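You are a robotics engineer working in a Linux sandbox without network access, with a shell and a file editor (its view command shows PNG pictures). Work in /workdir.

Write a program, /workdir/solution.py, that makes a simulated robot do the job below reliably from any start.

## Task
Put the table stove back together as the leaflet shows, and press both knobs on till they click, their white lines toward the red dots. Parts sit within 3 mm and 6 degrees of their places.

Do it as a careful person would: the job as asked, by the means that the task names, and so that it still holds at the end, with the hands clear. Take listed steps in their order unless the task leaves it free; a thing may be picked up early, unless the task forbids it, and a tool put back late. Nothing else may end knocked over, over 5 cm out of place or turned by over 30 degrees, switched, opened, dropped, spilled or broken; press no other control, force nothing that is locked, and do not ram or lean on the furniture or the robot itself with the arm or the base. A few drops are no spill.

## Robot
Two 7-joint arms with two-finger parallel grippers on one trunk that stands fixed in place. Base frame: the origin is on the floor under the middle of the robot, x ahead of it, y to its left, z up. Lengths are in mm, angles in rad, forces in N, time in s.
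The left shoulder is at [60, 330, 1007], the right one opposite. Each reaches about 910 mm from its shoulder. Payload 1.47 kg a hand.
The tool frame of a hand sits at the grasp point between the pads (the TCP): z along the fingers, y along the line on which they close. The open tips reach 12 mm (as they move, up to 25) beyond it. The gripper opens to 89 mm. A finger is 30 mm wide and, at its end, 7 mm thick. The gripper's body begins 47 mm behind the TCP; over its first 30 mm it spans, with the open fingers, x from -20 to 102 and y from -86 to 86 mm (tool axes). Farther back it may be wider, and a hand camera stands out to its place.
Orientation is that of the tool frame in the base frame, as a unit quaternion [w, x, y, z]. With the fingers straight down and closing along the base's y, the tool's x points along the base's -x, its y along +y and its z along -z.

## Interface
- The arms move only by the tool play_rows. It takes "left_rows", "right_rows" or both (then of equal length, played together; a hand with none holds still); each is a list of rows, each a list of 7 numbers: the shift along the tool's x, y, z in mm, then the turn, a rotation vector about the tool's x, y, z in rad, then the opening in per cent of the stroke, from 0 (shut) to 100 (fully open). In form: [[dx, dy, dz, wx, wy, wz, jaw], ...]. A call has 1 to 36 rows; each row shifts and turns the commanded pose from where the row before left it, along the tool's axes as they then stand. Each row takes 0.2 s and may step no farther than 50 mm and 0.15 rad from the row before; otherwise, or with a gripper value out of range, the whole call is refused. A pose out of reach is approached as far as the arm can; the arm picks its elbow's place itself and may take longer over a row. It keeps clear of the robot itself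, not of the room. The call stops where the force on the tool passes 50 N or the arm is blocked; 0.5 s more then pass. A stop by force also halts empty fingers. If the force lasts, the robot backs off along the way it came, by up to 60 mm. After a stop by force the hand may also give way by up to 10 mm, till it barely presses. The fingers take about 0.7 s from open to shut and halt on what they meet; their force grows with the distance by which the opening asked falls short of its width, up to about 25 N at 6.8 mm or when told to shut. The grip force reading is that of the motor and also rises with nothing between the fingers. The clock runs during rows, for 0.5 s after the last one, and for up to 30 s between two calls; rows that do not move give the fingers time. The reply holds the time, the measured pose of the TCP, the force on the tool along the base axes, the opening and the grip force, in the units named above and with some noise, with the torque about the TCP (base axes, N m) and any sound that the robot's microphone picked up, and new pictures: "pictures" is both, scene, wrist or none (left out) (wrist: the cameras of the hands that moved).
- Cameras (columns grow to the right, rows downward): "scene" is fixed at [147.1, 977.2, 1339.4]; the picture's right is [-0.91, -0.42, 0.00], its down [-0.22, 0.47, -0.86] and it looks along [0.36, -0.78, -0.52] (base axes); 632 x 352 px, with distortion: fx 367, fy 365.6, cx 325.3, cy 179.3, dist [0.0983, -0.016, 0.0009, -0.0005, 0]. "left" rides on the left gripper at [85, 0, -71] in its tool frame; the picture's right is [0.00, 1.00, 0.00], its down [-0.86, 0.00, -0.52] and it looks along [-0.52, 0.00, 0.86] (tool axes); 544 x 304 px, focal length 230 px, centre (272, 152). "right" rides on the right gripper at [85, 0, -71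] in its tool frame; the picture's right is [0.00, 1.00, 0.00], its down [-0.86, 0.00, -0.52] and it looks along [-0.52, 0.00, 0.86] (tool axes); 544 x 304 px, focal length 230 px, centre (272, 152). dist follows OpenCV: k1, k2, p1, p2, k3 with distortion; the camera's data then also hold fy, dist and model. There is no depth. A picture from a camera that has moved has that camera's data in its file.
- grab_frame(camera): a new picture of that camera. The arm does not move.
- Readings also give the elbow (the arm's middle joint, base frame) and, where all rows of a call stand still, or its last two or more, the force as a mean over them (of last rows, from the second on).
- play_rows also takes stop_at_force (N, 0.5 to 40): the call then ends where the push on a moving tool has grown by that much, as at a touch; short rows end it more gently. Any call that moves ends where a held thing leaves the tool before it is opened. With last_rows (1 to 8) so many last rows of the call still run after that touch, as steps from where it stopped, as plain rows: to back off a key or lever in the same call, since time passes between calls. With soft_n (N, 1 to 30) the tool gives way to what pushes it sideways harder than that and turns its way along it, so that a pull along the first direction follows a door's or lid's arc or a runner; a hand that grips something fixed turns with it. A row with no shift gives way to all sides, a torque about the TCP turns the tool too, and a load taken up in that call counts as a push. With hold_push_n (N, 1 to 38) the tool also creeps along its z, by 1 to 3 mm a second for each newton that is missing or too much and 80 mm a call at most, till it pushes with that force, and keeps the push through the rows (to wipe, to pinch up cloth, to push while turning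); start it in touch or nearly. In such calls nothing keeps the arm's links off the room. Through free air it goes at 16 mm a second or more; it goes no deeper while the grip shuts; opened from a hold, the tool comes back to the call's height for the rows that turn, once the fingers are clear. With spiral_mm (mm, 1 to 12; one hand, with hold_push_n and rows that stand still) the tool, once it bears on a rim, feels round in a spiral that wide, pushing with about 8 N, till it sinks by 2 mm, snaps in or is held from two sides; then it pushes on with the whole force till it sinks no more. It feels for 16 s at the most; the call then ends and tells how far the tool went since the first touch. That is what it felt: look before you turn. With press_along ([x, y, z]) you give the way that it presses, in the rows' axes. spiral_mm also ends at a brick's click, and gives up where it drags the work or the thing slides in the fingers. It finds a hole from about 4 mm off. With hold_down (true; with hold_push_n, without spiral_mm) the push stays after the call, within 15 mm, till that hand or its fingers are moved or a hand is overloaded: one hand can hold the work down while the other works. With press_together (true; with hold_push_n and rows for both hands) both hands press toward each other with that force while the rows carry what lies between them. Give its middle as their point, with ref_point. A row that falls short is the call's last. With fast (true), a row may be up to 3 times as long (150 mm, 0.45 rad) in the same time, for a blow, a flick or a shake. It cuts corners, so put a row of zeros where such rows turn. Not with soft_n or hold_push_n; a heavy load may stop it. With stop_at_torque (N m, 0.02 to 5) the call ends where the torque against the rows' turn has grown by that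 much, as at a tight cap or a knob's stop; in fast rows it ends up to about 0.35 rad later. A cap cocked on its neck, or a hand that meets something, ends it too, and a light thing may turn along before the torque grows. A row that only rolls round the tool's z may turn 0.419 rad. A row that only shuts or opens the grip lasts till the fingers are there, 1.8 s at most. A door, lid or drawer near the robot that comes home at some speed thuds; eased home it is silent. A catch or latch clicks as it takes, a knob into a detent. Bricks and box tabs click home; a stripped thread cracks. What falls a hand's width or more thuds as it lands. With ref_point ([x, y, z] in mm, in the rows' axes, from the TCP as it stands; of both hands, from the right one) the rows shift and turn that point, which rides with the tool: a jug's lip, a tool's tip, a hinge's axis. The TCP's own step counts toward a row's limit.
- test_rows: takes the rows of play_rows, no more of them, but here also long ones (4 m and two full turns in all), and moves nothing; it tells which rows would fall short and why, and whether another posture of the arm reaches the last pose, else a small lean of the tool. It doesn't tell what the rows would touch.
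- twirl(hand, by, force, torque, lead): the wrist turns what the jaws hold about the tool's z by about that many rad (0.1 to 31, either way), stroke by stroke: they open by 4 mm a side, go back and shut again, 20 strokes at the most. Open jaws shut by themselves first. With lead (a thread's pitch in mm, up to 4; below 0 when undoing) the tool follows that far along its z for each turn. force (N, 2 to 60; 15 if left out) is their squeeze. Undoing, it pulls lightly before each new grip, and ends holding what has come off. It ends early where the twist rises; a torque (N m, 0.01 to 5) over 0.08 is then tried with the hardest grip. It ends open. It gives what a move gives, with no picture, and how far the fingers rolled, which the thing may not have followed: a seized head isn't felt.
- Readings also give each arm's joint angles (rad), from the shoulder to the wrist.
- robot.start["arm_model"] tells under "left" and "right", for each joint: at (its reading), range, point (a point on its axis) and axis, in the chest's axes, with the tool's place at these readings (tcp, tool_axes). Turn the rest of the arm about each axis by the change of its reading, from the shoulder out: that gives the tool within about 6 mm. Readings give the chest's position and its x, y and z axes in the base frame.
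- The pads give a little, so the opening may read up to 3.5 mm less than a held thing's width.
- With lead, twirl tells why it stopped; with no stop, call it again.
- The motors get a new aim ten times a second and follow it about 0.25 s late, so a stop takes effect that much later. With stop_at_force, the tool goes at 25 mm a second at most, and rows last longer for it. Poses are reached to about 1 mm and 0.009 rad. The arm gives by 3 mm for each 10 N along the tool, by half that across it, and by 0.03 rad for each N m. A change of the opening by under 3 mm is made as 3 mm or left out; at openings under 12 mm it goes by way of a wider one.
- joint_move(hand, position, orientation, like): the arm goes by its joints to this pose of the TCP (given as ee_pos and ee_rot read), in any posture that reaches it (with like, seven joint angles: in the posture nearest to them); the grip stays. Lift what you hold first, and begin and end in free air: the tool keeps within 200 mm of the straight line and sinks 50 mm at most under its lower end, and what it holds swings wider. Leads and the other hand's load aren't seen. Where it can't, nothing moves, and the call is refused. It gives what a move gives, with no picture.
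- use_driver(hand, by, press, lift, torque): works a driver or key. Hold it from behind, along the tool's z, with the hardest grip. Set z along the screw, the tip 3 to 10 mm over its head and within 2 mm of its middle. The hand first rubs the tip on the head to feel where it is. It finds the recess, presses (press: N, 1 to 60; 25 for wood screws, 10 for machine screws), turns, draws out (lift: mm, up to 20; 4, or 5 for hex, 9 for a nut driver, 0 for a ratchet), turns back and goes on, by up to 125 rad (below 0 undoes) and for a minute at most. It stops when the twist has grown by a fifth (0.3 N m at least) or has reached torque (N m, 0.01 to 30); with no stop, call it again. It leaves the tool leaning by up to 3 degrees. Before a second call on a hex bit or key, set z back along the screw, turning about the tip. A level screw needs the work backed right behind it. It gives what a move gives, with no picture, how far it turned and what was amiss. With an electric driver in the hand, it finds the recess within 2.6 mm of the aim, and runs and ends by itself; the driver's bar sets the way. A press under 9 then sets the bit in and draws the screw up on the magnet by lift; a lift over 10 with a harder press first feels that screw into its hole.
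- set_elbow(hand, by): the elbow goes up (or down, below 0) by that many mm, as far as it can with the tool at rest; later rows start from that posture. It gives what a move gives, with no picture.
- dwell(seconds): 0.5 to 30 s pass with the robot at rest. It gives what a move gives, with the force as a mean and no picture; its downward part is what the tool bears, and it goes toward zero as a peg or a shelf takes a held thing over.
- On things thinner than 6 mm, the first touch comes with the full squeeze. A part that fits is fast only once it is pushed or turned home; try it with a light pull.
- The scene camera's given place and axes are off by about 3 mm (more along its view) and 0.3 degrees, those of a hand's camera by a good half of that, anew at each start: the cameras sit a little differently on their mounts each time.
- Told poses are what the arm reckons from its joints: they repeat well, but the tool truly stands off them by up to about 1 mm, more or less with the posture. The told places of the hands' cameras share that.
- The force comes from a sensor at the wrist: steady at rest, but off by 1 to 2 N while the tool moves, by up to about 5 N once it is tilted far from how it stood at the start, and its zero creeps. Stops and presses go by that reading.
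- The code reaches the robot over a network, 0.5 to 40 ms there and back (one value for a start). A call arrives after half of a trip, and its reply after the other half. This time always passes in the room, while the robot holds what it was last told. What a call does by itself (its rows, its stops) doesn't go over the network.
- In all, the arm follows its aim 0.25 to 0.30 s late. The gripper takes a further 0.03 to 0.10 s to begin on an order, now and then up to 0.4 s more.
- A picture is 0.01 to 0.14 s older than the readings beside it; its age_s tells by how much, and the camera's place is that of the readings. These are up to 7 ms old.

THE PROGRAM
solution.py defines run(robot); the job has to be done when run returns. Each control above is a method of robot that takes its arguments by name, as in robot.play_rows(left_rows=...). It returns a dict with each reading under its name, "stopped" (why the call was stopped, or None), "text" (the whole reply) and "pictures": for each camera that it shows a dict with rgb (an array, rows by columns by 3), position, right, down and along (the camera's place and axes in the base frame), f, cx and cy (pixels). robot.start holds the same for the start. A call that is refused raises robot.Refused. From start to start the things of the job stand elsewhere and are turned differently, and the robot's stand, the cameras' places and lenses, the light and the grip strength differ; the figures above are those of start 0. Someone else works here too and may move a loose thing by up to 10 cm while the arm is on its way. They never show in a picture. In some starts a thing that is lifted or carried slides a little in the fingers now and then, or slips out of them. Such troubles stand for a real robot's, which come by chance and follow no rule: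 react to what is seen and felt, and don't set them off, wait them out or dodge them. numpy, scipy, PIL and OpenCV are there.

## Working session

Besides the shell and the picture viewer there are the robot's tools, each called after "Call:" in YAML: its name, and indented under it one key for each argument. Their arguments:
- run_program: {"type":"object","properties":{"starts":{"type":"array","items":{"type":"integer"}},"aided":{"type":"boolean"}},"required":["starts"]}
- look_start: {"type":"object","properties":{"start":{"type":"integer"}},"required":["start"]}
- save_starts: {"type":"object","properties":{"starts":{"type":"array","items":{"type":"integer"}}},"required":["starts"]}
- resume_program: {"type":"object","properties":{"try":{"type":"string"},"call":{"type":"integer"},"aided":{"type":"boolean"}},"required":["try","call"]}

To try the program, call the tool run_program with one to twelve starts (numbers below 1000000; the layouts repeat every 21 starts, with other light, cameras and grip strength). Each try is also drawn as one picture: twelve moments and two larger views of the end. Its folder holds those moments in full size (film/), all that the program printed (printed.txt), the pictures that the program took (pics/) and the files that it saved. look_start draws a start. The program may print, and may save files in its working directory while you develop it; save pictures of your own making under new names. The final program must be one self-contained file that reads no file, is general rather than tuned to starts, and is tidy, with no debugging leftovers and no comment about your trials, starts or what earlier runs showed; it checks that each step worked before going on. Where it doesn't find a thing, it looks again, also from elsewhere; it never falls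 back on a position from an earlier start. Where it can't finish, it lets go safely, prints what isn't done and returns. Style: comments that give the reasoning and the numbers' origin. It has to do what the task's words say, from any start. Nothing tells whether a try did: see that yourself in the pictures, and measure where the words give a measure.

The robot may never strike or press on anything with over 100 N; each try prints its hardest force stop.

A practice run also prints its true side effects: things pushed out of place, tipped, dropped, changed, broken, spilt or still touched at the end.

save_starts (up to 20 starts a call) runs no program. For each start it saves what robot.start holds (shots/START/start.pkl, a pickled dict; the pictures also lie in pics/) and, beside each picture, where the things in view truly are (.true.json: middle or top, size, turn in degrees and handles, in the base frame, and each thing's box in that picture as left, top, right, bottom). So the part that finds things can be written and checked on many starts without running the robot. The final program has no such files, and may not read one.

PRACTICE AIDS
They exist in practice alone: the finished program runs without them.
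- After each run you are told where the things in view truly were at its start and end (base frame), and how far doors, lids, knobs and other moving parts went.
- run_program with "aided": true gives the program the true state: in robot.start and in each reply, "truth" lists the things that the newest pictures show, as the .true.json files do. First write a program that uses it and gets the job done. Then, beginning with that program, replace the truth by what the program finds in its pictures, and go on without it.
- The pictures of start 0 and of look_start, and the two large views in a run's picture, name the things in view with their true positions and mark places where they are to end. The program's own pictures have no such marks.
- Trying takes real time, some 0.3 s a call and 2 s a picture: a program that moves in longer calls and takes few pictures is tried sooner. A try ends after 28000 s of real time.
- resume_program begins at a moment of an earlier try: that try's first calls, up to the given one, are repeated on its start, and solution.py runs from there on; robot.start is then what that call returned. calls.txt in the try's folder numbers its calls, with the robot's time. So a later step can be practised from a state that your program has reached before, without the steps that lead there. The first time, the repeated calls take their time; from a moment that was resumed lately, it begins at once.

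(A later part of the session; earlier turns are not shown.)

```bash
cd /workdir; sed -n 1,520p dev/main.py
```

```text
"""Put the two-burner table stove back together, as its leaflet shows.

The order is drip dishes, burner cups, burner rings, burner caps, pan supports (arms on the
diagonals) and knobs (white lines toward the red dots, pressed till they click).

Everything is found with the hand cameras, by laying a wire model of its edges over the picture.
Each part is looked at before it is gripped, again in the hand beside its seat, is felt into
place, and is looked at once more after it has been let go.

Lengths are in mm, angles in degrees, forces in N. A part's place is the middle of its foot.
"""
import itertools
from dataclasses import dataclass, replace

import cv2
import numpy as np
from scipy.ndimage import maximum_filter
from scipy.optimize import least_squares
from scipy.spatial.transform import Rotation

X, Y, Z = np.eye(3)


class Trouble(Exception):
    """The job cannot go on."""


# ---------------------------------------------------------------------------------- geometry

def rot_z(yaw):
    return Rotation.from_euler('z', yaw, degrees=True).as_matrix()


def wrap(angle, period=360):
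    return (angle + period / 2) % period - period / 2


def apart(a, b):
    """Level distance."""
    return np.linalg.norm((a - b)[..., :2], axis=-1)


@dataclass(frozen=True)
class Pose:
    """A pose of the tool. At yaw 0 and tilt 0 the fingers point down, with the camera on the
    side away from the robot; tilt swings the finger tips toward the camera's side."""
    p: np.ndarray
    yaw: float
    tilt: float

    @property
    def axes(self):
        return Rotation.from_euler('ZYX', [self.yaw, -self.tilt, 180], degrees=True).as_matrix()

    def moved(self, step):
        return replace(self, p=self.p + step)

    def up(self, step):
        return self.moved(step * Z)

    def at_least(self, z):
        return self.up(max(0, z - self.p[2]))


# ------------------------------------------------------------------------------- wire models
# An outline has one row for each sample on an edge: its point, its tangent, and the normal of
# a face that must be turned to the camera for the edge to show (zero: it always shows).

def circle(radius, z, facing=0, centre=(0, 0)):
    """facing 1 keeps the arc on the camera's side, -1 the arc beyond."""
    angle = np.linspace(0, 2 * np.pi, int(16 + 1.2 * radius), endpoint=False)
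    out = np.c_[np.cos(angle), np.sin(angle), 0 * angle]
    return np.stack([radius * out + [*centre, z], np.cross(Z, out), facing * out], axis=1)


def line(a, b, facing=(0, 0, 0), gap=2):
    a, b = np.array(a, float), np.array(b, float)
    length = np.linalg.norm(b - a)
    return np.array([[p, (b - a) / length, facing] for p in np.linspace(a, b, int(2 + length / gap))])


def joined(*outlines):
    return np.vstack(outlines)


def mirrored(outline):
    return joined(outline, outline * [1, -1, 1])


def shifted(outline, step):
    return outline + [step, 0 * Z, 0 * Z]


def rectangle(x0, x1, half, z):
    return joined(mirrored(line((x0 + 1, half, z), (x1 - 1, half, z))),
                  *(line((x, 1 - half, z), (x, half - 1, z)) for x in (x0, x1)))


# ------------------------------------------------------------------- the stove and its parts
# All sizes were measured on close pictures of the things. The stove's frame has its origin on
# the top, midway between the red dots, and its x axis from the spindles toward the dots.

STOVE_HEIGHT = 72
STOVE_MIDDLE, STOVE_HALF = np.array([57, 0]), np.array([126, 235])
BURNER = np.array([75, 128, 0])     # the large one; the small one is its mirror image
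SPINDLE = np.array([-27, 36, 0])
PEG_HEIGHT = 14                     # of the burner seats and the spindles alike

LARGE_SEAT, SMALL_SEAT = (joined(circle(bore, 13.7), circle(23.7, 12.7)) for bore in (17.7, 13.7))
WASHER_AND_DOT = joined(circle(7.8, 0, 1), circle(7.8, 1.5, -1), circle(3.25, 0, centre=(27, 0)))
PANEL = mirrored(shifted(WASHER_AND_DOT, SPINDLE))
STOVE = joined(PANEL, shifted(LARGE_SEAT, BURNER), shifted(SMALL_SEAT, BURNER * [1, -1, 1]),
               mirrored(shifted(joined(circle(68.5, 6, 1), circle(66.3, 6.3, -1)), BURNER)))


@dataclass(frozen=True)
class Grip:
    width: float
    low: float          # height of the finger tips over the part's foot
    every: int = 15     # step between the yaws from which the part can be taken so
    out: float = 0      # distance from the part's axis, away from the camera's side
    cost: float = 0


@dataclass(frozen=True, eq=False)
class Kind:
    name: str
    radius: float
    height: float
    circles: np.ndarray     # the edges that look alike at any yaw
    colour: str
    face: tuple             # radius and height of a circle on which that colour shows
    least: float            # the least match of the edges that counts as seeing it
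    grips: tuple
    level: float            # height of its foot over the stove's top when it is in place
    entry: float            # the same where it would stand on the rim of its seat
    marks: np.ndarray = None    # the edges that show its yaw
    period: int = 15        # the turn after which it fits again (round parts: any step)
    yaw: float = 0          # its yaw on the stove

    @property
    def outline(self):
        return self.circles if self.round else joined(self.circles, self.marks)

    @property
    def round(self):
        return self.marks is None


def cup(size, radius):
    edges = joined(circle(radius - 0.2, 23.8), circle(radius - 7.5, 24), circle(7.8, 17))
    return Kind(f'{size} burner cup', radius, 24, edges, 'steel', (radius - 4, 24), 0.7,
                (Grip(2 * radius, 13.5),), level=2, entry=14)


def ring(size, radius):
    edges = joined(circle(radius - 1, 15.5), circle(10.2, 15.7))
    return Kind(f'{size} burner ring', radius, 16, edges, 'brass', (radius - 8, 16), 0.7,
                (Grip(2 * radius, 7.5),), level=20, entry=26)


def cap(size, radius):
    edges = joined(circle(radius, 14, -1), circle(radius - 1, 14.5, 1), circle(radius, 7, 1))
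    return Kind(f'{size} burner cap', radius, 16, edges, 'black', (radius / 2, 15), 0.62,
                (Grip(2 * radius, 8),), level=29, entry=36)


# Cups, rings and caps stand on a narrow spigot. The tips stop 1 to 1.5 mm above the underside
# of the wide body, so that they stay off the part beneath when the spigot goes home.
LARGE_CUP, SMALL_CUP = cup('large', 28), cup('small', 22)
LARGE_RING, SMALL_RING = ring('large', 29), ring('small', 23)
LARGE_CAP, SMALL_CAP = cap('large', 22), cap('small', 16)

# A dish is wider than the gripper opens, so it is taken by the collar round its hole.
DISH = Kind('drip dish', 64, 13, joined(circle(63.8, 8), circle(54.8, 1), circle(25.3, 12.5)),
            'steel', (42, 1), 0.65, (Grip(55, 3),), level=0, entry=14)

# A pan support is taken by one of its four arms; the nearer to the middle, the less it sags.
ARM = mirrored(joined(line((27, 2.4, 58), (75, 2.4, 58), -Y, 4), line((27, 2.4, 48), (66, 2.4, 48), Y, 4)))
SUPPORT = Kind('pan support', 78, 58,
               joined(circle(77.8, 7.5, -1), circle(77.8, 0, 1), circle(72, 7.5, 1), circle(72, 0, -1)),
               'black', (75, 7), 0.5, (Grip(5, 38, 90, out=46), Grip(5, 38, 90, out=60, cost=5)),
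               level=0, entry=6, marks=joined(*(ARM @ rot_z(a).T for a in (0, 90, 180, 270))),
               period=90, yaw=45)

# A knob is best taken by its bar, which squares it to the fingers. Where there is no room for
# that, its flat disc can be taken from any side. Its x axis runs along the white line.
KNOB = Kind('knob', 18, 24, joined(circle(18, 6.5, -1), circle(18, 0.3, 1)), 'black', (13, 7), 0.48,
            (Grip(13, 8.5, 180), Grip(36, 1.8, cost=25)), level=3, entry=14,
            marks=joined(rectangle(-16, 16, 5.8, 23), rectangle(3, 16, 1.75, 24)), period=360)


@dataclass(frozen=True, eq=False)
class Step:
    kind: Kind
    side: int           # 1 left (the large burner), -1 right
    seat: np.ndarray    # edges that are concentric with the place, in the stove's heights

    @property
    def name(self):
        return f"{self.kind.name} on the {'left' if self.side > 0 else 'right'}"

    @property
    def place(self):
        return (SPINDLE if self.kind is KNOB else BURNER) * [1, self.side, 1] + self.kind.level * Z


def seated(kind):
    return shifted(kind.outline, kind.level * Z)


STEPS = (Step(DISH, 1, LARGE_SEAT), Step(DISH, -1, SMALL_SEAT),
         Step(LARGE_CUP, 1, LARGE_SEAT), Step(SMALL_CUP, -1, SMALL_SEAT),
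         Step(LARGE_RING, 1, seated(LARGE_CUP)), Step(SMALL_RING, -1, seated(SMALL_CUP)),
         Step(LARGE_CAP, 1, seated(LARGE_RING)), Step(SMALL_CAP, -1, seated(SMALL_RING)),
         Step(SUPPORT, 1, DISH.outline[:-46]), Step(SUPPORT, -1, DISH.outline[:-46]),
         Step(KNOB, 1, WASHER_AND_DOT), Step(KNOB, -1, WASHER_AND_DOT))


@dataclass(frozen=True, eq=False)
class Thing:
    kind: Kind
    p: np.ndarray
    yaw: float


# ---------------------------------------------------------------------------------- the hand

FULL_OPENING = 89
CAMERA = np.array([85., 0, -71])    # its nominal place in the tool frame
CAMERA_TILT = 31                    # with this tilt of the tool it looks straight down


def tip(opening):
    """How far the finger tips reach beyond the TCP: they swing on links 53.8 mm long."""
    return np.sqrt(53.8 ** 2 - ((opening - 19) / 2) ** 2) - 28.3


def finger_outline(opening):
    """The edges of both pads that stand out against the background, in the tool frame."""
    y, z = opening / 2 + 1, tip(opening) - 0.5
    return mirrored(joined(line((14, y + 7.3, z - 2), (14, y + 7.3, z - 12), gap=1.5),
                           line((14, y + 3, z), (14, y + 5.5, z), gap=0.4),
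                           line((9, y, z), (-9, y, z)),
                           line((-14, y, z - 4), (-14, y, z - 26), gap=3)))


def finger_hull(opening):
    """Points round one finger, up to its first joint, in the tool frame."""
    return np.array([(x, opening / 2 + y, tip(opening) - back)
                     for back, outer in ((0, 8.5), (9, 14), (45, 20))
                     for y in (0, outer) for x in (-15, 0, 15)])


def hand_hull(opening):
    """Points on everything of the hand that may touch something, in the tool frame."""
    joint, knuckle = [opening / 2 + 20, tip(opening) - 45], [54 + 0.39 * opening, -36 - 0.3 * opening]
    link = [(x, y, z) for y, z in np.linspace(joint, knuckle, 4) for x in (-10, 10)]
    palm = [(x, y, -46) for x in (-22, 22) for y in (0, 25, 50)]
    body = [(-60, y, z) for y in (0, 35) for z in (-82, -150)]
    camera = [(73, 13, -72), (93, 13, -63), (111, 13, -85)]
    return mirrored(np.vstack([finger_hull(opening), link, palm, body, camera]))


def slide(direction):
    return np.r_[direction, 0, 0, 0]


def spin(axis):
    return np.r_[0, 0, 0, np.radians(axis)]


class Picture:
    """A picture of a hand camera, and the means to lay outlines over it."""

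    def __init__(self, shot, origin):
        self.rgb = shot['rgb'].astype(np.float32)
        self.origin = origin
        self.axes = np.array([shot['right'], shot['down'], shot['along']]).T
        self.focal = shot['f']
        self.centre = np.array([shot['cx'], shot['cy']]) - 0.5     # pixels count from their middles
        soft = cv2.GaussianBlur(self.rgb, (0, 0), 0.6)
        gx, gy = (cv2.Scharr(soft, -1, *order, scale=1 / 32) for order in ((1, 0), (0, 1)))
        xx, yy, xy = (gx * gx).mean(2), (gy * gy).mean(2), (gx * gy).mean(2)
        self.tensor = np.dstack([xx, yy, xy])
        # The direction of the edges, as a doubled angle, at equal weight for every edge that
        # rises over the grain: glare, shadow and colour cast then make little difference.
        grain = 1 + 0.02 * soft.mean(2)
        self.grain_free = np.dstack([xx - yy, 2 * xy]) / (xx + yy + grain ** 2)[..., None]
        self.blurred = cv2.GaussianBlur(self.grain_free, (0, 0), 0.9)
        self.clear = np.pad(np.ones(np.array(xx.shape) - 4, np.float32), 2)

    def project(self, points):
        local = (points - self.origin) @ self.axes
        return self.focal * local[..., :2] / np.maximum(local[..., 2:], 1) + self.centre

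    def cast(self, pixels, z):
        """Where the rays through the pixels meet the level z."""
        flat = (pixels - self.centre) / self.focal
        ray = np.concatenate([flat, np.ones_like(flat[..., :1])], -1) @ self.axes.T
        return self.origin + ray * (z - self.origin[2]) / np.minimum(ray[..., 2:], -1e-3)

    @staticmethod
    def sample(image, pixels):
        rows = pixels.reshape(-1, pixels.shape[-2], 2).astype(np.float32)
        return cv2.remap(image, rows, None, cv2.INTER_LINEAR).reshape(pixels.shape[:-1] + image.shape[2:])

    def hide(self, points):
        """Leave out what lies behind the convex body with these corners."""
        hull = cv2.convexHull(np.round(self.project(points)).astype(np.int32))
        cv2.fillConvexPoly(self.clear, hull, 0)

    def colour(self, points):
        pixels = self.project(points)
        shown = self.sample(self.rgb, pixels)[self.sample(self.clear, pixels) > 0.9]
        return np.median(shown, axis=0) + 1 if len(shown) else np.ones(3)

    def trace(self, outline, p, axes):
        """Pixels and normals of an outline at one pose or many; which samples face the camera;
        which of those are in view."""
        points, tangents, faces = (outline[:, k] @ np.swapaxes(axes, -1, -2) for k in range(3))
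        points = points + p[..., None, :]
        pixels = self.project(points)
        normals = (self.project(points + tangents) - pixels)[..., ::-1] * [1, -1]
        normals /= np.linalg.norm(normals, axis=-1, keepdims=True) + 1e-9
        facing = ((self.origin - points) * faces).sum(-1) >= 0
        return pixels, normals, facing, facing & (self.sample(self.clear, pixels) > 0.9)

    def match(self, outline, p, axes, field, share):
        """1 where every sample lies on an edge that runs its way, about 0 on anything else. The
        figure is cut where less than the given share of the outline is in view."""
        pixels, normals, facing, seen = self.trace(outline, p, axes)
        nx, ny, edges = normals[..., 0], normals[..., 1], self.sample(field, pixels)
        agreement = edges[..., 0] * (nx * nx - ny * ny) + edges[..., 1] * 2 * nx * ny
        return (agreement * seen).sum(-1) / np.maximum(seen.sum(-1), share * facing.sum(-1))

    def fit(self, outline, p, axes, freedoms, share=0.5):
        """Move an outline from a pose to where it suits the picture best. Each freedom is a
        motion (see slide and spin), how far to try it either way, and the step to try it in.
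        Returns the amount of each motion, and the match."""
        motions = np.array([motion for motion, _, _ in freedoms])

        def pose(amounts):
            motion = amounts @ motions
            return p + motion[..., :3], Rotation.from_rotvec(motion[..., 3:]).as_matrix() @ axes

        def misses(amounts):
            # Least squares on these is a robust (Cauchy) fit, with a scale of half a pixel; the
            # last terms hold a motion in place that the edges say nothing about.
            q, turned = pose(amounts)
            miss = ((self.project(q + points @ turned.T) - found) * normals).sum(1)
            return np.r_[weights * np.sign(miss) * np.sqrt(np.log1p(4 * miss ** 2)), 0.02 * (amounts - first)]

        grid = np.array(list(itertools.product(
            *(np.arange(-(reach // step), reach // step + 1) * float(step) for _, reach, step in freedoms))))
        best = first = grid[np.argmax(self.match(outline, *pose(grid), self.blurred, share))]
        for span in (2.5, 2, 1.5):
            pixels, normals, _, seen = self.trace(outline, *pose(best))
            if seen.sum() < 10:
                return best, 0
            pixels, normals, points = pixels[seen], normals[seen], outline[seen, 0]
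            across = np.linspace(-span, span, 21)
            tensor = self.sample(self.tensor, pixels[:, None] + across[:, None] * normals[:, None])
            strength = (tensor * np.c_[normals ** 2, 2 * normals.prod(1)][:, None]).sum(-1).clip(1e-6)
            peak = strength.max(1)
            crest = (strength / peak[:, None] - 0.6).clip(0)
            found = pixels + normals * ((crest * across).sum(1) / crest.sum(1))[:, None]
            weights = np.sqrt(peak / (peak + 25))
            best = least_squares(misses, best, method='lm').x
        return best, float(self.match(outline, *pose(best), self.grain_free, share))

    def settle(self, thing, reach, swing, share=0.5):
        """The thing as it stands in this picture, within a reach and a swing of the guess, and
        how sure that is: 1 or more counts as seen."""
        kind = thing.kind
        freedoms = [(slide(X), reach, reach / 6), (slide(Y), reach, reach / 6)]
        if not kind.round:
            freedoms = [(slide(X), reach, 1.5), (slide(Y), reach, 1.5), (spin(Z), swing, 7 if kind is KNOB else 2)]
        amounts, match = self.fit(kind.outline, thing.p, rot_z(thing.yaw), freedoms, share)
        return Thing(kind, thing.p + [*amounts[:2], 0], thing.yaw + amounts[2:].sum()), match / kind.least

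    def has_colours(self, thing):
        """Whether a thing on the table shows its own colour, with brown wood round it."""
        kind = thing.kind
        own = self.colour(thing.p + circle(*kind.face)[:, 0])
        table = self.colour(thing.p + circle(kind.radius + 14, 0)[:, 0])
        (red, green, blue), brightness = own / own.sum(), own.sum() / table.sum()
        suits = {'brass': green - blue > 0.15,
                 'steel': red - blue < 0.09 and brightness > 1.1,
                 'black': red - blue < 0.11 and brightness < 1.2}[kind.colour]
        return suits and table[0] - table[2] > 0.055 * table.sum() and (kind is not KNOB or self.has_line(thing))

    def has_line(self, knob):
        """Whether the bar is white on the knob's front half and dark on the other."""
        front, back = (self.colour(knob.p + line((6 * s, 0, 24), (13 * s, 0, 24))[:, 0] @ rot_z(knob.yaw).T)
                       for s in (1, -1))
        return front.sum() > 1.2 * back.sum()

    def spot(self, kind, z):
        """All things of a kind that stand on the level z, each with how sure it is."""
        rows, columns = self.clear.shape
        places = self.cast(np.dstack(np.meshgrid(np.arange(0., columns, 2), np.arange(0., rows, 2))), z)
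        probe = kind.circles[np.linspace(0, len(kind.circles) - 1, 48).astype(int)]
        match = np.array([self.match(probe, row, np.eye(3), self.blurred, 0.8) for row in places])
        peaks = (match == maximum_filter(match, 9)) & (match > 0.25)
        found = [self.settle(Thing(kind, p, 0), 3, kind.period / 2, share=0.9)
                 for p in places[peaks][np.argsort(-match[peaks])[:8]]]
        return [(thing, sure) for thing, sure in found if sure >= 1]

    def spot_stove(self):
        """The stove's place and yaw, from a pair of red dots with washers beside them, or None."""
        red, green, blue = np.moveaxis(self.rgb + 10, 2, 0)
        # The dots are as blue as they are green; wood and brass are not.
        redness = (red - green - 2 * abs(green - blue)) / (red + green + blue)
        _, _, stats, middles = cv2.connectedComponentsWithStats((redness > 0.1).astype(np.uint8))
        best, stove = 0.6, None
        for pair in itertools.permutations(middles[1:][np.argsort(-stats[1:, 4])[:12]], 2):
            left, right = self.cast(np.array(pair), self.origin[2] - 1) - self.origin
            drop = 2 * SPINDLE[1] / apart(left, right)      # their known distance gives their depth
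            p = self.origin + drop * (left + right) / 2
            yaw = np.degrees(np.arctan2(*(left - right)[1::-1])) - 90
            match = self.match(PANEL, p, rot_z(yaw), self.blurred, 0.8) if drop < 700 else 0
            if match > 0.25:
                amounts, _ = self.fit(STOVE, p, rot_z(yaw), [(slide((p - self.origin) / drop), 8, 1), (spin(Z), 1.5, 0.5),
                                                             (slide(X), 0, 1), (slide(Y), 0, 1)])
                p, yaw = p + amounts[0] * (p - self.origin) / drop + [*amounts[2:], 0], wrap(yaw + amounts[1])
                match = self.match(PANEL, p, rot_z(yaw), self.grain_free, 0.8)
                if match > best:
                    best, stove = match, (p, yaw)
        return stove


class Hand:
    """One arm with its gripper and camera."""

    def __init__(self, robot, name):
        self.robot, self.name, self.reply = robot, name, robot.start
        self.side = 1 if name == 'left' else -1
        self.shoulder = np.array([60, 330 * self.side, 1007])
        self.rest = Pose(self.shoulder + [300, 110 * self.side, 53], 0, 10)
        self.opening = FULL_OPENING
        self.mount_errors = []
        self.sounds = ''

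    def read(self, name):
        return self.reply[f'{self.name}_{name}']

    @property
    def p(self):
        return np.array(self.read('ee_pos'), float)

    @property
    def axes(self):
        return Rotation.from_quat(np.roll(self.read('ee_rot'), -1)).as_matrix()

    @property
    def pose(self):
        """The yaw is counted on through the last joint, so that a turn never runs into its stop."""
        axes = self.axes
        yaw = np.degrees(np.arctan2(axes[0, 1], -axes[1, 1]))
        wound = self.bearing(self.p) + self.side * np.degrees(self.read('joint angles')[6])
        return Pose(self.p, wound + wrap(yaw - wound), np.degrees(np.arctan2(axes[2, 0], -axes[2, 2])))

    def bearing(self, p):
        return np.degrees(np.arctan2(*(p - self.shoulder)[1::-1]))

    def slack(self, pose):
        """Reach to spare. By the arm's model, the wrist lies on a circle of radius 76 mm, 247 mm
        behind the TCP, and gets 649 mm from the shoulder at the most."""
        along = pose.axes[:, 2]
        arm = pose.p - 247 * along - self.shoulder
        return 649 - np.hypot(arm @ along, np.linalg.norm(np.cross(arm, along)) - 76)

    def play(self, rows, **options):
        """Returns why the rows were stopped, or None."""
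        jaw = 100 * self.opening / FULL_OPENING
        for first in range(0, len(rows), 36):
            part = [[*map(float, row), jaw] for row in rows[first:first + 36]]
            self.reply = self.robot.play_rows(**{f'{self.name}_rows': part}, **options)
            self.sounds += str(self.reply.get('heard', ''))
            if self.reply['stopped']:
                break
        return self.reply['stopped']

    def move(self, *way, step=30, **options):
        """Go through the poses in straight lines, by at most step mm and 7 degrees a row; a last
        row at rest lets the arm catch up, as a picture is a little older than its readings."""
        start, p, axes, rows = self.pose, self.p, self.axes, []
        for end in way:
            turn = np.array([end.yaw - start.yaw, end.tilt - start.tilt])
            count = int(max(np.linalg.norm(end.p - start.p) / step, np.linalg.norm(turn) / 7)) + 1
            for share in np.arange(1, count + 1) / count:
                pose = Pose(start.p + share * (end.p - start.p), *(share * turn + [start.yaw, start.tilt]))
                swing = Rotation.from_matrix(axes.T @ pose.axes).as_rotvec()
                pieces = int(np.linalg.norm(swing) / 0.14) + 1
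                rows += [[*(pose.p - p) @ axes, *swing / pieces]] + [[0, 0, 0, *swing / pieces]] * (pieces - 1)
                p, axes = pose.p, pose.axes
            start = end
        return self.play(rows + [[0] * 6], **options)

    def set_opening(self, opening):
        self.opening = min(opening, FULL_OPENING)
        self.play([[0] * 6])

    def holds(self, grip):
        """The pads give by up to 3.5 mm."""
        return -3.5 <= self.read('gripper_width') - grip.width <= 2

    def look(self):
        """The camera sits a few mm off its nominal place, which is more than the parts' play.
        Whenever the fingers are wide open, their outline in the picture tells by how much."""
        shot = self.robot.grab_frame(camera=self.name)['pictures'][self.name]
        p, axes, opening = self.p, self.axes, self.read('gripper_width')
        picture = Picture(shot, p + axes @ CAMERA)
        if opening > FULL_OPENING - 2:
            shift, match = picture.fit(finger_outline(opening), p, axes, [(slide(a), 9, 1) for a in axes.T])
            if match > 0.75:
                self.mount_errors.append(-shift)
        if self.mount_errors:
            picture.origin = picture.origin + axes @ np.median(self.mount_errors, axis=0)
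```

```bash
cd /workdir; sed -n 520,900p dev/main.py
```

```text
            picture.origin = picture.origin + axes @ np.median(self.mount_errors, axis=0)
        for side in (1, -1):
            picture.hide(p + (finger_hull(opening) * [1, side, 1]) @ axes.T)
            picture.hide(p + (np.array([(x, opening / 2 + y, tip(opening) - back) for x in (-14, 14)
                                        for back, y in ((38, 0), (38, 26), (70, 5), (70, 45))]) * [1, side, 1]) @ axes.T)
        return picture


# ----------------------------------------------------------------------------------- the job

HOVER = 45      # height of the close look over a grip: the fingers then clear all but a support
SEATED = 3      # half the height of the lowest rim that a part could be standing on
PLAY = 12       # the fingers open so much wider than the part


def gripping(grip, thing, turn, tilt):
    """The tool's pose for a grip on a thing. Leaning pads are moved along the part, so that it
    is held near their lower corner, and are raised to keep that corner at the grip's height."""
    pose = Pose(thing.p, thing.yaw + turn, tilt)
    along_pad = -np.clip(tilt / 2, -10, 10)
    low = grip.low + (15 - abs(along_pad)) * abs(pose.axes[2, 0])
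    return pose.moved(rot_z(pose.yaw) @ [-grip.out, 0, low] - pose.axes @ [along_pad, 0, tip(grip.width)])


@dataclass(frozen=True)
class Plan:
    cost: float
    hand: Hand
    grip: Grip
    tilt: float
    pick_turn: float    # the tool's yaw against the part's, where it is taken
    put_turn: float     # and against the yaw of its goal


class Job:
    def __init__(self, robot):
        self.hands = [Hand(robot, 'left'), Hand(robot, 'right')]
        self.stove, self.stove_yaw = None, None
        self.loose = []     # the parts known to stand on the table
        self.done = []      # the steps done
        self.vacant = []    # places on the table from which a part has been taken
        self.load = None    # while a part is in the hand: the plan, and the pose to put it back at

    # ---- what stands where

    def on_stove(self, points):
        return self.stove + points @ rot_z(self.stove_yaw).T

    def goal(self, step):
        return Thing(step.kind, self.on_stove(step.place), self.stove_yaw + step.kind.yaw)

    def over_stove(self, points):
        """Level distance outside the stove's sides, below 0 inside."""
        local = ((points - self.stove) @ rot_z(self.stove_yaw))[..., :2]
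        return (abs(local - STOVE_MIDDLE) - STOVE_HALF).max(-1)

    def clearance(self, points, but):
        """The least gap between the points and the stove or the parts, each taken as a drum."""
        drums = [(t.p, t.kind.radius, t.kind.height)
                 for t in self.loose + [self.goal(step) for step in self.done] if t is not but]
        drums += [(p, radius, PEG_HEIGHT) for place, radius in ((BURNER, 24), (SPINDLE, 4))
                  for p in self.on_stove(mirrored(place))]
        gaps = [np.maximum(self.over_stove(points), points[:, 2] - self.stove[2])]
        return np.min(gaps + [np.maximum(apart(points, p) - radius, points[:, 2] - p[2] - height)
                              for p, radius, height in drums])

    def hidden(self, thing, pose):
        """The share of a thing's foot that the stove hides from the camera of a hand at this pose."""
        camera, rim = pose.p + pose.axes @ CAMERA, thing.p + circle(thing.kind.radius, 0)[:, 0]
        rise = (self.stove[2] - thing.p[2]) / (camera[2] - thing.p[2])
        return np.mean(self.over_stove(rim + rise * (camera - rim)) < 0) if rise > 0.1 else 0

    def free_height(self):
        """Whatever is higher than this passes over everything with 15 mm to spare."""
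        return self.stove[2] + max([PEG_HEIGHT] + [s.kind.level + s.kind.height for s in self.done]) + 15

    # ---- getting about

    def travel(self, hand, pose, hang=35):
        """Rise, cross and come down; hang is how far fingers or load reach below the TCP."""
        for other in self.hands:
            if other is not hand and apart(other.p, other.rest.p) > 20:
                self.travel(other, other.rest) if apart(hand.p, hand.rest.p) <= 20 else other.move(other.rest)
        z = self.free_height() + hang if self.stove is not None else -np.inf
        way = [hand.pose.at_least(z), pose.at_least(z), pose]
        near, far = sorted(way[:2], key=lambda end: end.p[0])
        if self.stove is not None and far.p[0] > self.on_stove(BURNER)[0] + 40:
            # The leaflet stands behind the stove: go round its corner.
            way.insert(1, replace(far, p=np.array([max(near.p[0], self.on_stove(BURNER)[0]), *far.p[1:]])))
        return hand.move(*way)

    def look_down(self, point, height, hand=None, yaw=0):
        """A picture straight down on a point, or from as near to above it as the arm reaches."""
        hand = hand or self.hands[int(point[1] < 0)]
        pose = Pose(point + height * Z, yaw, CAMERA_TILT)
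        pose = pose.moved(-pose.axes @ CAMERA)
        while hand.slack(pose) < 20 and apart(pose.p, hand.shoulder) > 300:
            pose = pose.moved(0.02 * (hand.shoulder - pose.p) * [1, 1, 0])
        if hand.opening:
            hand.opening = FULL_OPENING
        self.travel(hand, pose)
        return hand.look()

    # ---- finding things

    def find_stove(self, hand):
        """Look over the space before the robot from a little above its shoulders, then look at
        the stove from close by, with both burners in view for a long base line."""
        views = [(x, y * hand.side) for x in (570, 700, 450) for y in (100, 350, -100)]
        for x, y in views:
            stove = self.look_down(np.array([x, y, hand.shoulder[2]]), 150, hand).spot_stove()
            if stove:
                stove = self.look_down(stove[0] + rot_z(stove[1]) @ [20, 0, 0], 250, hand).spot_stove()
            if stove and hand.mount_errors:
                self.stove, self.stove_yaw = stove
                return
        raise Trouble('the stove was not found')

    def wanted(self, kind):
        return sum(step.kind is kind for step in STEPS if step not in self.done)

    def hide_stove(self, picture):
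        corners = [(*(STOVE_MIDDLE + STOVE_HALF * signs), 0) for signs in itertools.product((1, -1), repeat=2)]
        picture.hide(self.on_stove(np.array(corners)))

    def scan(self, point, height=330, yaw=0):
        """Look down on a point of the table and take note of all parts in view."""
        z = self.stove[2] - STOVE_HEIGHT
        picture = self.look_down(np.array([*point[:2], z]), height, yaw=yaw)
        self.hide_stove(picture)
        found = [(thing, sure) for kind in dict.fromkeys(step.kind for step in STEPS) if self.wanted(kind)
                 for thing, sure in picture.spot(kind, z) if picture.has_colours(thing)]
        fresh = []
        # A knob's disc would pass for a cap, so knobs have the first claim on a place.
        for thing, _ in sorted(found, key=lambda f: (f[0].kind is not KNOB, -f[1])):
            if all(apart(thing.p, t.p) > thing.kind.radius + t.kind.radius - 8 for t in fresh):
                fresh.append(thing)
                self.loose = [t for t in self.loose if apart(thing.p, t.p) > thing.kind.radius + t.kind.radius - 8]
                twins = [t for t in self.loose if t.kind is thing.kind]
                if len(twins) >= self.wanted(thing.kind):     # then one of them has been moved
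                    stale = [t for t in twins if t not in fresh]
                    if not stale:
                        continue
                    self.loose.remove(min(stale, key=lambda t: apart(t.p, thing.p)))
                self.loose.append(thing)

    def search(self, enough):
        """Scan the table round the stove until enough() holds; a second round looks from
        other places, since glare, fingers or the stove may hide a part from the first."""
        rounds = (((-130, 130), (-90, 420), (150, 400)), ((-170, 40), (-170, 330), (20, 330), (20, 600), (260, 450)))
        for views in rounds:
            for side, (x, y) in itertools.product((1, -1), views):
                if enough():
                    return
                self.scan(self.on_stove(np.array([x, y * side, 0])))

    def count(self, kind):
        return sum(t.kind is kind for t in self.loose)

    def choose(self, step):
        """Of two equal parts, the one on the side where it is to go."""
        self.search(lambda: self.count(step.kind) >= self.wanted(step.kind))
        if not self.count(step.kind):
            raise Trouble(f'no {step.kind.name} was found')
        return max((t for t in self.loose if t.kind is step.kind), key=lambda t: t.p[1] * step.side)

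    # ---- planning a grip

    def end_cost(self, hand, grip, thing, turn, tilt, but):
        """How awkward it is to hold a thing so: infinite where it cannot be done."""
        pose = gripping(grip, thing, turn, tilt)
        twist = abs(pose.yaw - hand.bearing(pose.p))
        slack = min(hand.slack(pose), hand.slack(pose.at_least(self.free_height() + 70)))
        if slack < 8 or twist > 160:    # the last joint turns a little farther than that
            return np.inf
        hull = hand_hull(min(grip.width + PLAY, FULL_OPENING))
        # The tips are meant to come close to what the part stands on.
        points = pose.p + hull @ pose.axes.T
        gap = self.clearance(points[points[:, 2] > thing.p[2] + grip.low + 5] if self.over_stove(thing.p) < 0 else points, but)
        if gap < 2:
            return np.inf
        hidden = self.hidden(thing, pose) + self.hidden(thing, pose.up(HOVER))
        return twist / 15 + max(0, 25 - slack) + 4 * max(0, 10 - gap) + 15 * hidden

    def plan(self, thing, goal, tried=()):
        """The least awkward way to take a thing to its goal with one grip, or None. The tilt is
        the same at both ends, which keeps the part upright; it serves to gain reach. Yaws that
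        have been tried in vain are avoided, so that the next look is from another side."""
        kind, plans = thing.kind, []
        for hand, grip, tilt in itertools.product(self.hands, kind.grips, range(-15, 46, 5)):
            if plans and abs(tilt) + grip.cost > min(plan.cost for plan in plans):
                continue
            picks, puts = ({turn: self.end_cost(hand, grip, end, turn, tilt, thing)
                            for turn in range(-540, 541, grip.every)
                            if abs(end.yaw + turn - hand.bearing(end.p)) < 175} for end in (thing, goal))
            for turn in picks:
                picks[turn] += 20 * sum(abs(wrap(thing.yaw + turn - yaw)) < 40 for yaw in tried)
            plans += [Plan(abs(tilt) + grip.cost + picks[a] + puts[b], hand, grip, tilt, a, b)
                      for a, b in itertools.product(picks, puts)
                      if (a - b) % kind.period == 0 and picks[a] + puts[b] < np.inf]
            plans = sorted(plans, key=lambda plan: plan.cost)[:1]
        return plans[0] if plans else None

    # ---- handling a part

    def pick(self, thing, plan):
        """Take a part. Returns the place of its foot in the tool frame, or None if it was not
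        where it had been seen; what is known of the table is then brought up to date."""
        hand, grip = plan.hand, plan.grip
        hand.opening = min(grip.width + PLAY, FULL_OPENING)
        view = gripping(grip, thing, plan.pick_turn, plan.tilt).up(HOVER)
        if self.hidden(thing, view) > 0.2:
            view = view.moved((thing.p - view.p - view.axes @ CAMERA) * [0.8, 0.8, 0]).at_least(self.free_height() + 35)
        self.travel(hand, view)
        self.loose.remove(thing)
        seen = self.recognise(hand, thing, 9)
        if seen and apart(seen.p, thing.p) > 5:
            self.loose.append(seen)
            return None
        if seen:
            pose = gripping(grip, seen, plan.pick_turn, plan.tilt)
            if apart(hand.p, pose.p) > 8:
                self.travel(hand, pose.up(HOVER))
            blocked = hand.move(pose.up(HOVER - 10), pose, step=5, stop_at_force=4)
            still = seen if blocked or self.hidden(seen, pose) > 0.2 else self.recognise(hand, seen, 6, lenience=0.7)
            if not blocked and still and apart(still.p, seen.p) < 2.5:
                hand.set_opening(0)
                if hand.holds(grip):
                    self.load = plan, pose
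                    return (seen.p - hand.p) @ hand.axes * [1, 0, 1]    # the fingers centre it
                hand.set_opening(grip.width + PLAY)
        self.scan(thing.p, 280)
        return None

    def recognise(self, hand, thing, reach, lenience=1):
        picture = hand.look()
        if self.over_stove(thing.p) > 0:
            self.hide_stove(picture)
        seen, sure = picture.settle(thing, reach, 8)
        return seen if sure >= lenience and (thing.kind is not KNOB or picture.has_line(seen)) else None

    def peek(self, plan, step, foot):
        """Carry the part to where the camera sees both it and its seat. Returns the goal as it
        is seen from there and the foot's place in the hand, or None if the part is lost."""
        hand, kind = plan.hand, step.kind
        for attempt in range(3):
            goal = self.goal(step)
            pose = gripping(plan.grip, goal, plan.put_turn, plan.tilt)
            hang = -(pose.axes @ foot)[2]
            if kind is not SUPPORT:     # which can be seen through
                # Put the seat in the middle of the strip of picture that the load leaves free.
                angle, distance = np.radians(6 if kind is DISH else 16), 190 if kind is DISH else 140
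                sight = CAMERA + (distance + 15 * attempt) * np.array([-np.sin(angle), 0, np.cos(angle)])
                pose = replace(pose, p=goal.p + (kind.entry - kind.level) * Z - pose.axes @ sight)
            self.travel(hand, pose.at_least(self.free_height() + hang), hang)
            if not hand.holds(plan.grip):
                return None
            picture = hand.look()
            seat = np.array([*goal.p[:2], self.stove[2]])
            shift, match = picture.fit(step.seat, seat, rot_z(self.stove_yaw), [(slide(X), 6, 1), (slide(Y), 6, 1)])
            if match > 0.55:
                upright = rot_z(hand.pose.yaw - plan.put_turn)
                (sunk,), match = picture.fit(kind.outline, hand.p + hand.axes @ foot, upright, [(slide(-Z), 12, 0.5)], 0.3)
                if sunk > 1 and match > 0.5 * kind.least:
                    foot = foot - sunk * hand.axes[2]
                return replace(goal, p=goal.p + [*shift, 0]), foot
            self.find_stove(hand)
        raise Trouble(f'the seat for the {step.name} was not seen')

    def lower(self, plan, goal, foot, rim):
        """Lower the part till it bears, from a little over a rim that is so much higher than the
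        goal. Returns how far its foot then is above the goal."""
        hand = plan.hand
        pose = Pose(goal.p, goal.yaw + plan.put_turn, plan.tilt)
        pose = pose.moved(-pose.axes @ foot)
        if not self.travel(hand, pose.up(rim + 8), -(pose.axes @ foot)[2]):
            hand.move(pose.up(rim + 6), pose.up(-4), step=2, stop_at_force=5)
        return hand.p[2] - pose.p[2]

    def let_go(self, plan):
        plan.hand.set_opening(plan.grip.width + PLAY)
        self.load = None
        plan.hand.move(plan.hand.pose.up(HOVER), step=15)

    def place(self, plan, step, foot):
        """Bring the part in hand to its seat and let go. Returns its goal, or None if lost."""
        hand, rim = plan.hand, step.kind.entry - step.kind.level
        for _ in range(3):
            aim = self.peek(plan, step, foot)
            if not aim:
                return None
            goal, foot = aim
            height = self.lower(plan, goal, foot, rim)
            if not hand.holds(plan.grip):
                return None
            if height > SEATED:
                before = hand.p[2]
                hand.play([[0] * 6] * 2, hold_push_n=8, spiral_mm=4, press_along=(-hand.axes[2]).tolist())
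                height += hand.p[2] - before
            if height <= SEATED:
                self.let_go(plan)
                return goal
        raise Trouble(f'the {step.name} does not go into its seat')

    def press(self, hand, knob):
        """Press a knob home with the shut finger tips; its catch takes at about 20 N."""
        pose = hand.pose
        corner = [-14 * np.sign(round(pose.tilt / 5)), 0, tip(0)]
        pose = replace(pose, p=knob.p + KNOB.height * Z - pose.axes @ corner)
        hand.set_opening(0)
        hand.sounds = ''
        for force in (28, 38):
            hand.move(pose.up(8), step=10)
            hand.move(pose.up(-25), step=1.5, stop_at_force=force)
            hand.move(pose.up(25), step=10)
            if 'snap' in hand.sounds or 'click' in hand.sounds:
                return
        raise Trouble('a knob does not click')

    def do(self, step):
        tried = []
        for _ in range(8):
            thing = self.choose(step)
            plan = self.plan(thing, self.goal(step), tried)
            if not plan:
                raise Trouble(f'no grip takes the {step.name} to its place')
            foot = self.pick(thing, plan)
            if foot is None:
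                tried.append(thing.yaw + plan.pick_turn)
                continue
            hand = plan.hand
            goal = self.place(plan, step, foot)
            if not goal:
                print(f'The {step.name} slipped out of the fingers.')
                self.load = None
                hand.set_opening(plan.grip.width + PLAY)
                self.scan(hand.p, 280)
                continue
            seen = self.recognise(hand, goal, 9)
            if not seen:
                raise Trouble(f'the {step.name} is not seen in its place')
            if apart(seen.p, goal.p) > 2.2 or abs(seen.yaw - goal.yaw) > 4:
                self.loose.append(seen)
                continue
            if step.kind is KNOB:
                self.press(hand, seen)
                hand.opening = PLAY
            self.done.append(step)
            return
        raise Trouble(f'the {step.name} could not be put in place')

    def assemble(self):
        for hand in self.hands:
            hand.move(hand.rest)
        for hand in self.hands:
            self.find_stove(hand)
        self.search(lambda: len(self.loose) == len(STEPS))
        for step in STEPS:
            self.do(step)

    def stand_clear(self):
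        if self.load:
            plan, pose = self.load
            self.travel(plan.hand, pose.up(20), 65)
            plan.hand.move(pose.up(-3), step=2, stop_at_force=5)
            self.let_go(plan)
        for hand in self.hands:
            self.travel(hand, hand.rest)


def run(robot):
    job = Job(robot)
    try:
        job.assemble()
        print('The stove is together, and both knobs have clicked.')
    except (Trouble, robot.Refused) as trouble:
        print(f'Stopped: {trouble}. Not done:', ', '.join(s.name for s in STEPS if s not in job.done))
    job.stand_clear()
```

```bash
cd /workdir; cat dev/sum.py dev/sheet.py; cat runs/015_start12/log.txt | cut -c1-260; ls runs/015_start12
```

```text
import sys,glob,re
for d in sorted(glob.glob(f'/workdir/runs/{sys.argv[1]}_*'),key=lambda d:int(d.split('start')[1])):
    L=open(d+'/log.txt').read().split('\n');print('==',d.split('/')[-1],L[-2][:30])
    for l in L:
        m=re.search(r'lower (-?[\d.]+)',l);c=re.search(r'cost (\d+)',l)
        if re.search(r'NOT SEEN|SLID|LOST|TILT|Stopped|slipped|Error|line \d+|None|scan.*\[\(',l) or ('!' in l and 'snap' not in l and 'since the first' not in l) or (m and abs(float(m[1]))>2 and not 8<float(m[1])<10) or (c and int(c[1])>45): print(l[:int(sys.argv[2]) if len(sys.argv)>2 else 200])
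import pickle,cv2,numpy as np,sys
# sheet.py run idx,idx,... scale cols [x0,y0,x1,y1] [gamma]
S=pickle.load(open(f'/workdir/runs/{sys.argv[1]}/shots.pkl','rb'))
idx=[int(i) for i in sys.argv[2].split(',')];sc=float(sys.argv[3]);cols=int(sys.argv[4])
box=[int(i) for i in sys.argv[5].split(',')] if len(sys.argv)>5 else [0,0,544,304]
g=float(sys.argv[6]) if len(sys.argv)>6 else 1
ims=[]
for i in idx:
    im=S[i]['pic']['rgb'][box[1]:box[3],box[0]:box[2],::-1]
    im=(255*(im/255.)**g).astype(np.uint8)
    im=cv2.resize(im,None,fx=sc,fy=sc,interpolation=cv2.INTER_CUBIC)
    cv2.putText(im,f"{i} {S[i]['tag']}",(5,18),0,0.6,(0,255,255),1);ims.append(im)
while len(ims)%cols: ims.append(ims[0]*0)
cv2.imwrite('/workdir/view/a.png',np.vstack([np.hstack(ims[i:i+cols]) for i in range(0,len(ims),cols)]))
[  6    19] stove [ 637.1 -100.8  811.8] 0.15 mount [ 2.9 -0.8 -0.2] [[701.0, -100.0, 783.0]]
[ 11    30] stove [ 637.4 -100.6  811.8] -0.07 mount [ 0.2 -0.8  1.5] [[701.0, -100.0, 783.0]]
[ 14    39] scan #4 [508.  30.] 6 [('large burner cap', array([ 512.5, -148. ,  739.8]), 'err [22.5 84.  -0.2]')]
[ 16    47] scan #5 [548. 320.] 6 [('large burner cap', array([ 512.5, -148. ,  739.8]), 'err [22.5 84.  -0.2]')]
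[ 18    54] scan #6 [788. 299.] 7 [('large burner cap', array([ 512.5, -148. ,  739.8]), 'err [22.5 84.  -0.2]')]
[ 21    65] scan #7 [ 507. -230.] 9 []
[ 23    72] scan #8 [ 547. -520.] 10 []
[ 25    79] scan #9 [ 787. -501.] 11 []
[ 27    88] scan #10 [467. -60.] 12 [('small burner cap', array([ 615.6, -423.4,  739.8]), 'err [-2.4  6.6 -0.2]')]
[ 27    88] plan drip dish [588.1 302.6 739.8] left cost 18 w 55 out 0 tilt 10 yaw 0>-30
[ 30   100]   see #11 match 0.88 shift [0.4 0.2] err [ 0.4 -0.2  0.3]
[ 32   103]   see #12 match 0.84 shift [-0.2  0.1] err [ 0.2 -0.   0.3]
[ 35   108]   peek #13 [0.79, 0.83] seat [-0.7  0.   0. ] sunk [0.1] w 55.7 true slide [-0.1 -0.4 -0.4] tilt 0 
[ 37   114]   lower -0.1 [0.7, 0.2, 0.3]
[ 40   117]   see #14 match 0.91 shift [ 0.4 -0.5] err [ 0.2 -0.2  0.3]
[ 40   117] plan drip dish [ 513.4 -586.4  739.8] right cost 2 w 55 out 0 tilt 0 yaw -30>15
[ 43   126]   see #15 match 0.94 shift [-0.3 -0.7] err [ 0.  -0.1  0.3]
[ 45   129]   see #16 match 0.81 shift [-0.2  0.6] err [-0.1  0.5  0.3]
[ 48   134]   peek #17 [0.82, 0.69] seat [-0.4  0.6  0. ] sunk [-0.2] w 54.8 true slide [ 0.1  0.6 -0.9] tilt 0 
[ 50   140]   lower -0.2 [-0.8, -0.4, 4.4]
[ 53   143]   see #18 match 0.9 shift [-0.3  0.4] err [-0.4  0.3  0.3]
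[ 53   143] plan large burner cup [503.3  61.3 739.8] right cost 20 w 56 out 0 tilt 15 yaw 45>30
[ 55   148]   see #19 match 0.9 shift [-1.   1.3] err [-0.7  0.6 -0.2]
[ 57   151]   see #20 match 0.86 shift [0.4 0. ] err [-0.3  0.6 -0.2]
[ 60   155]   peek #21 [0.9, 0.71] seat [-0.5  0.7  0. ] sunk [-0.1] w 54.8 true slide [-0.2  0.4 -0.7] tilt 0 
[ 61   157]    ! play_rows ['right hand out of reach, approached as far as the arm can: row 4 (row 4: joint 1 at its end (1 is at the shoulder); short by 8.0 mm and 0.0 rad)']
[ 62   160]   lower 12.1 [1.3, 0.7, 0.9]
[ 63   174]    ! play_rows ['right hand out of reach, approached as far as the arm can: row 2 (row 2: joint 1 at its end (1 is at the shoulder); short by 0.0 mm and 0.0 rad)', 'the right tool went since the first touch: [3.7, -9.2, -1.3]']
[ 65   175]   peek #22 [0.89, 0.69] seat [-0.3  1.1  0. ] sunk [-1.7] w 53.9 true slide [ 0.   0.5 -1.4] tilt 2 
[ 66   177]    ! play_rows ['right hand out of reach, approached as far as the arm can: row 4 (row 4: joint 1 at its end (1 is at the shoulder); short by 7.0 mm and 0.0 rad)']
[ 67   178]    ! play_rows ['right hand out of reach, approached as far as the arm can: row 4 (row 4: joint 1 at its end (1 is at the shoulder); short by 3.0 mm and 0.0 rad)']
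[ 67   178]   lower 23.9 [0.3, 0.3, -0.7]
[ 68   196]    ! play_rows ['right hand out of reach, approached as far as the arm can: row 2 (row 2: joint 1 at its end (1 is at the shoulder); short by 0.0 mm and 0.0 rad)', 'the right tool went since the first touch: [-0.5, -0.4, -0.2]']
[ 70   198]   peek #23 [0.88, 0.69] seat [-0.5  0.9  0. ] sunk [-2.7] w 53.9 true slide [ 0.1  0.1 -2.3] tilt 3 SLID
[ 71   199]    ! play_rows ['right hand out of reach, approached as far as the arm can: row 4 (row 4: joint 1 at its end (1 is at the shoulder); short by 9.0 mm and 0.0 rad)']
[ 72   203]   lower 10.2 [0.7, 0.3, 1.0]
[ 73   220]    ! play_rows ['right hand out of reach, approached as far as the arm can: row 2 (row 2: joint 1 at its end (1 is at the shoulder); short by 0.0 mm and 0.0 rad)', 'the right tool went since the first touch: [0.0, 0.0, 0.0]']
[ 73   220] PRINT Stopped: the large burner cup on the left does not go into its seat. Not done: large burner cup on the left, small burner cup on the right, large burner ring on the left, small burner ring on the right, large burner cap on the left, small bur
[ 74   221]    ! play_rows ['right hand out of reach, approached as far as the arm can: row 2 (row 2: joint 1 at its end (1 is at the shoulder); short by 11.0 mm and 0.0 rad)']
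[ 80   240] cpu 30.514696916
calls.txt
film
film.png
log.txt
pics
printed.txt
shots.pkl
solution.py
```

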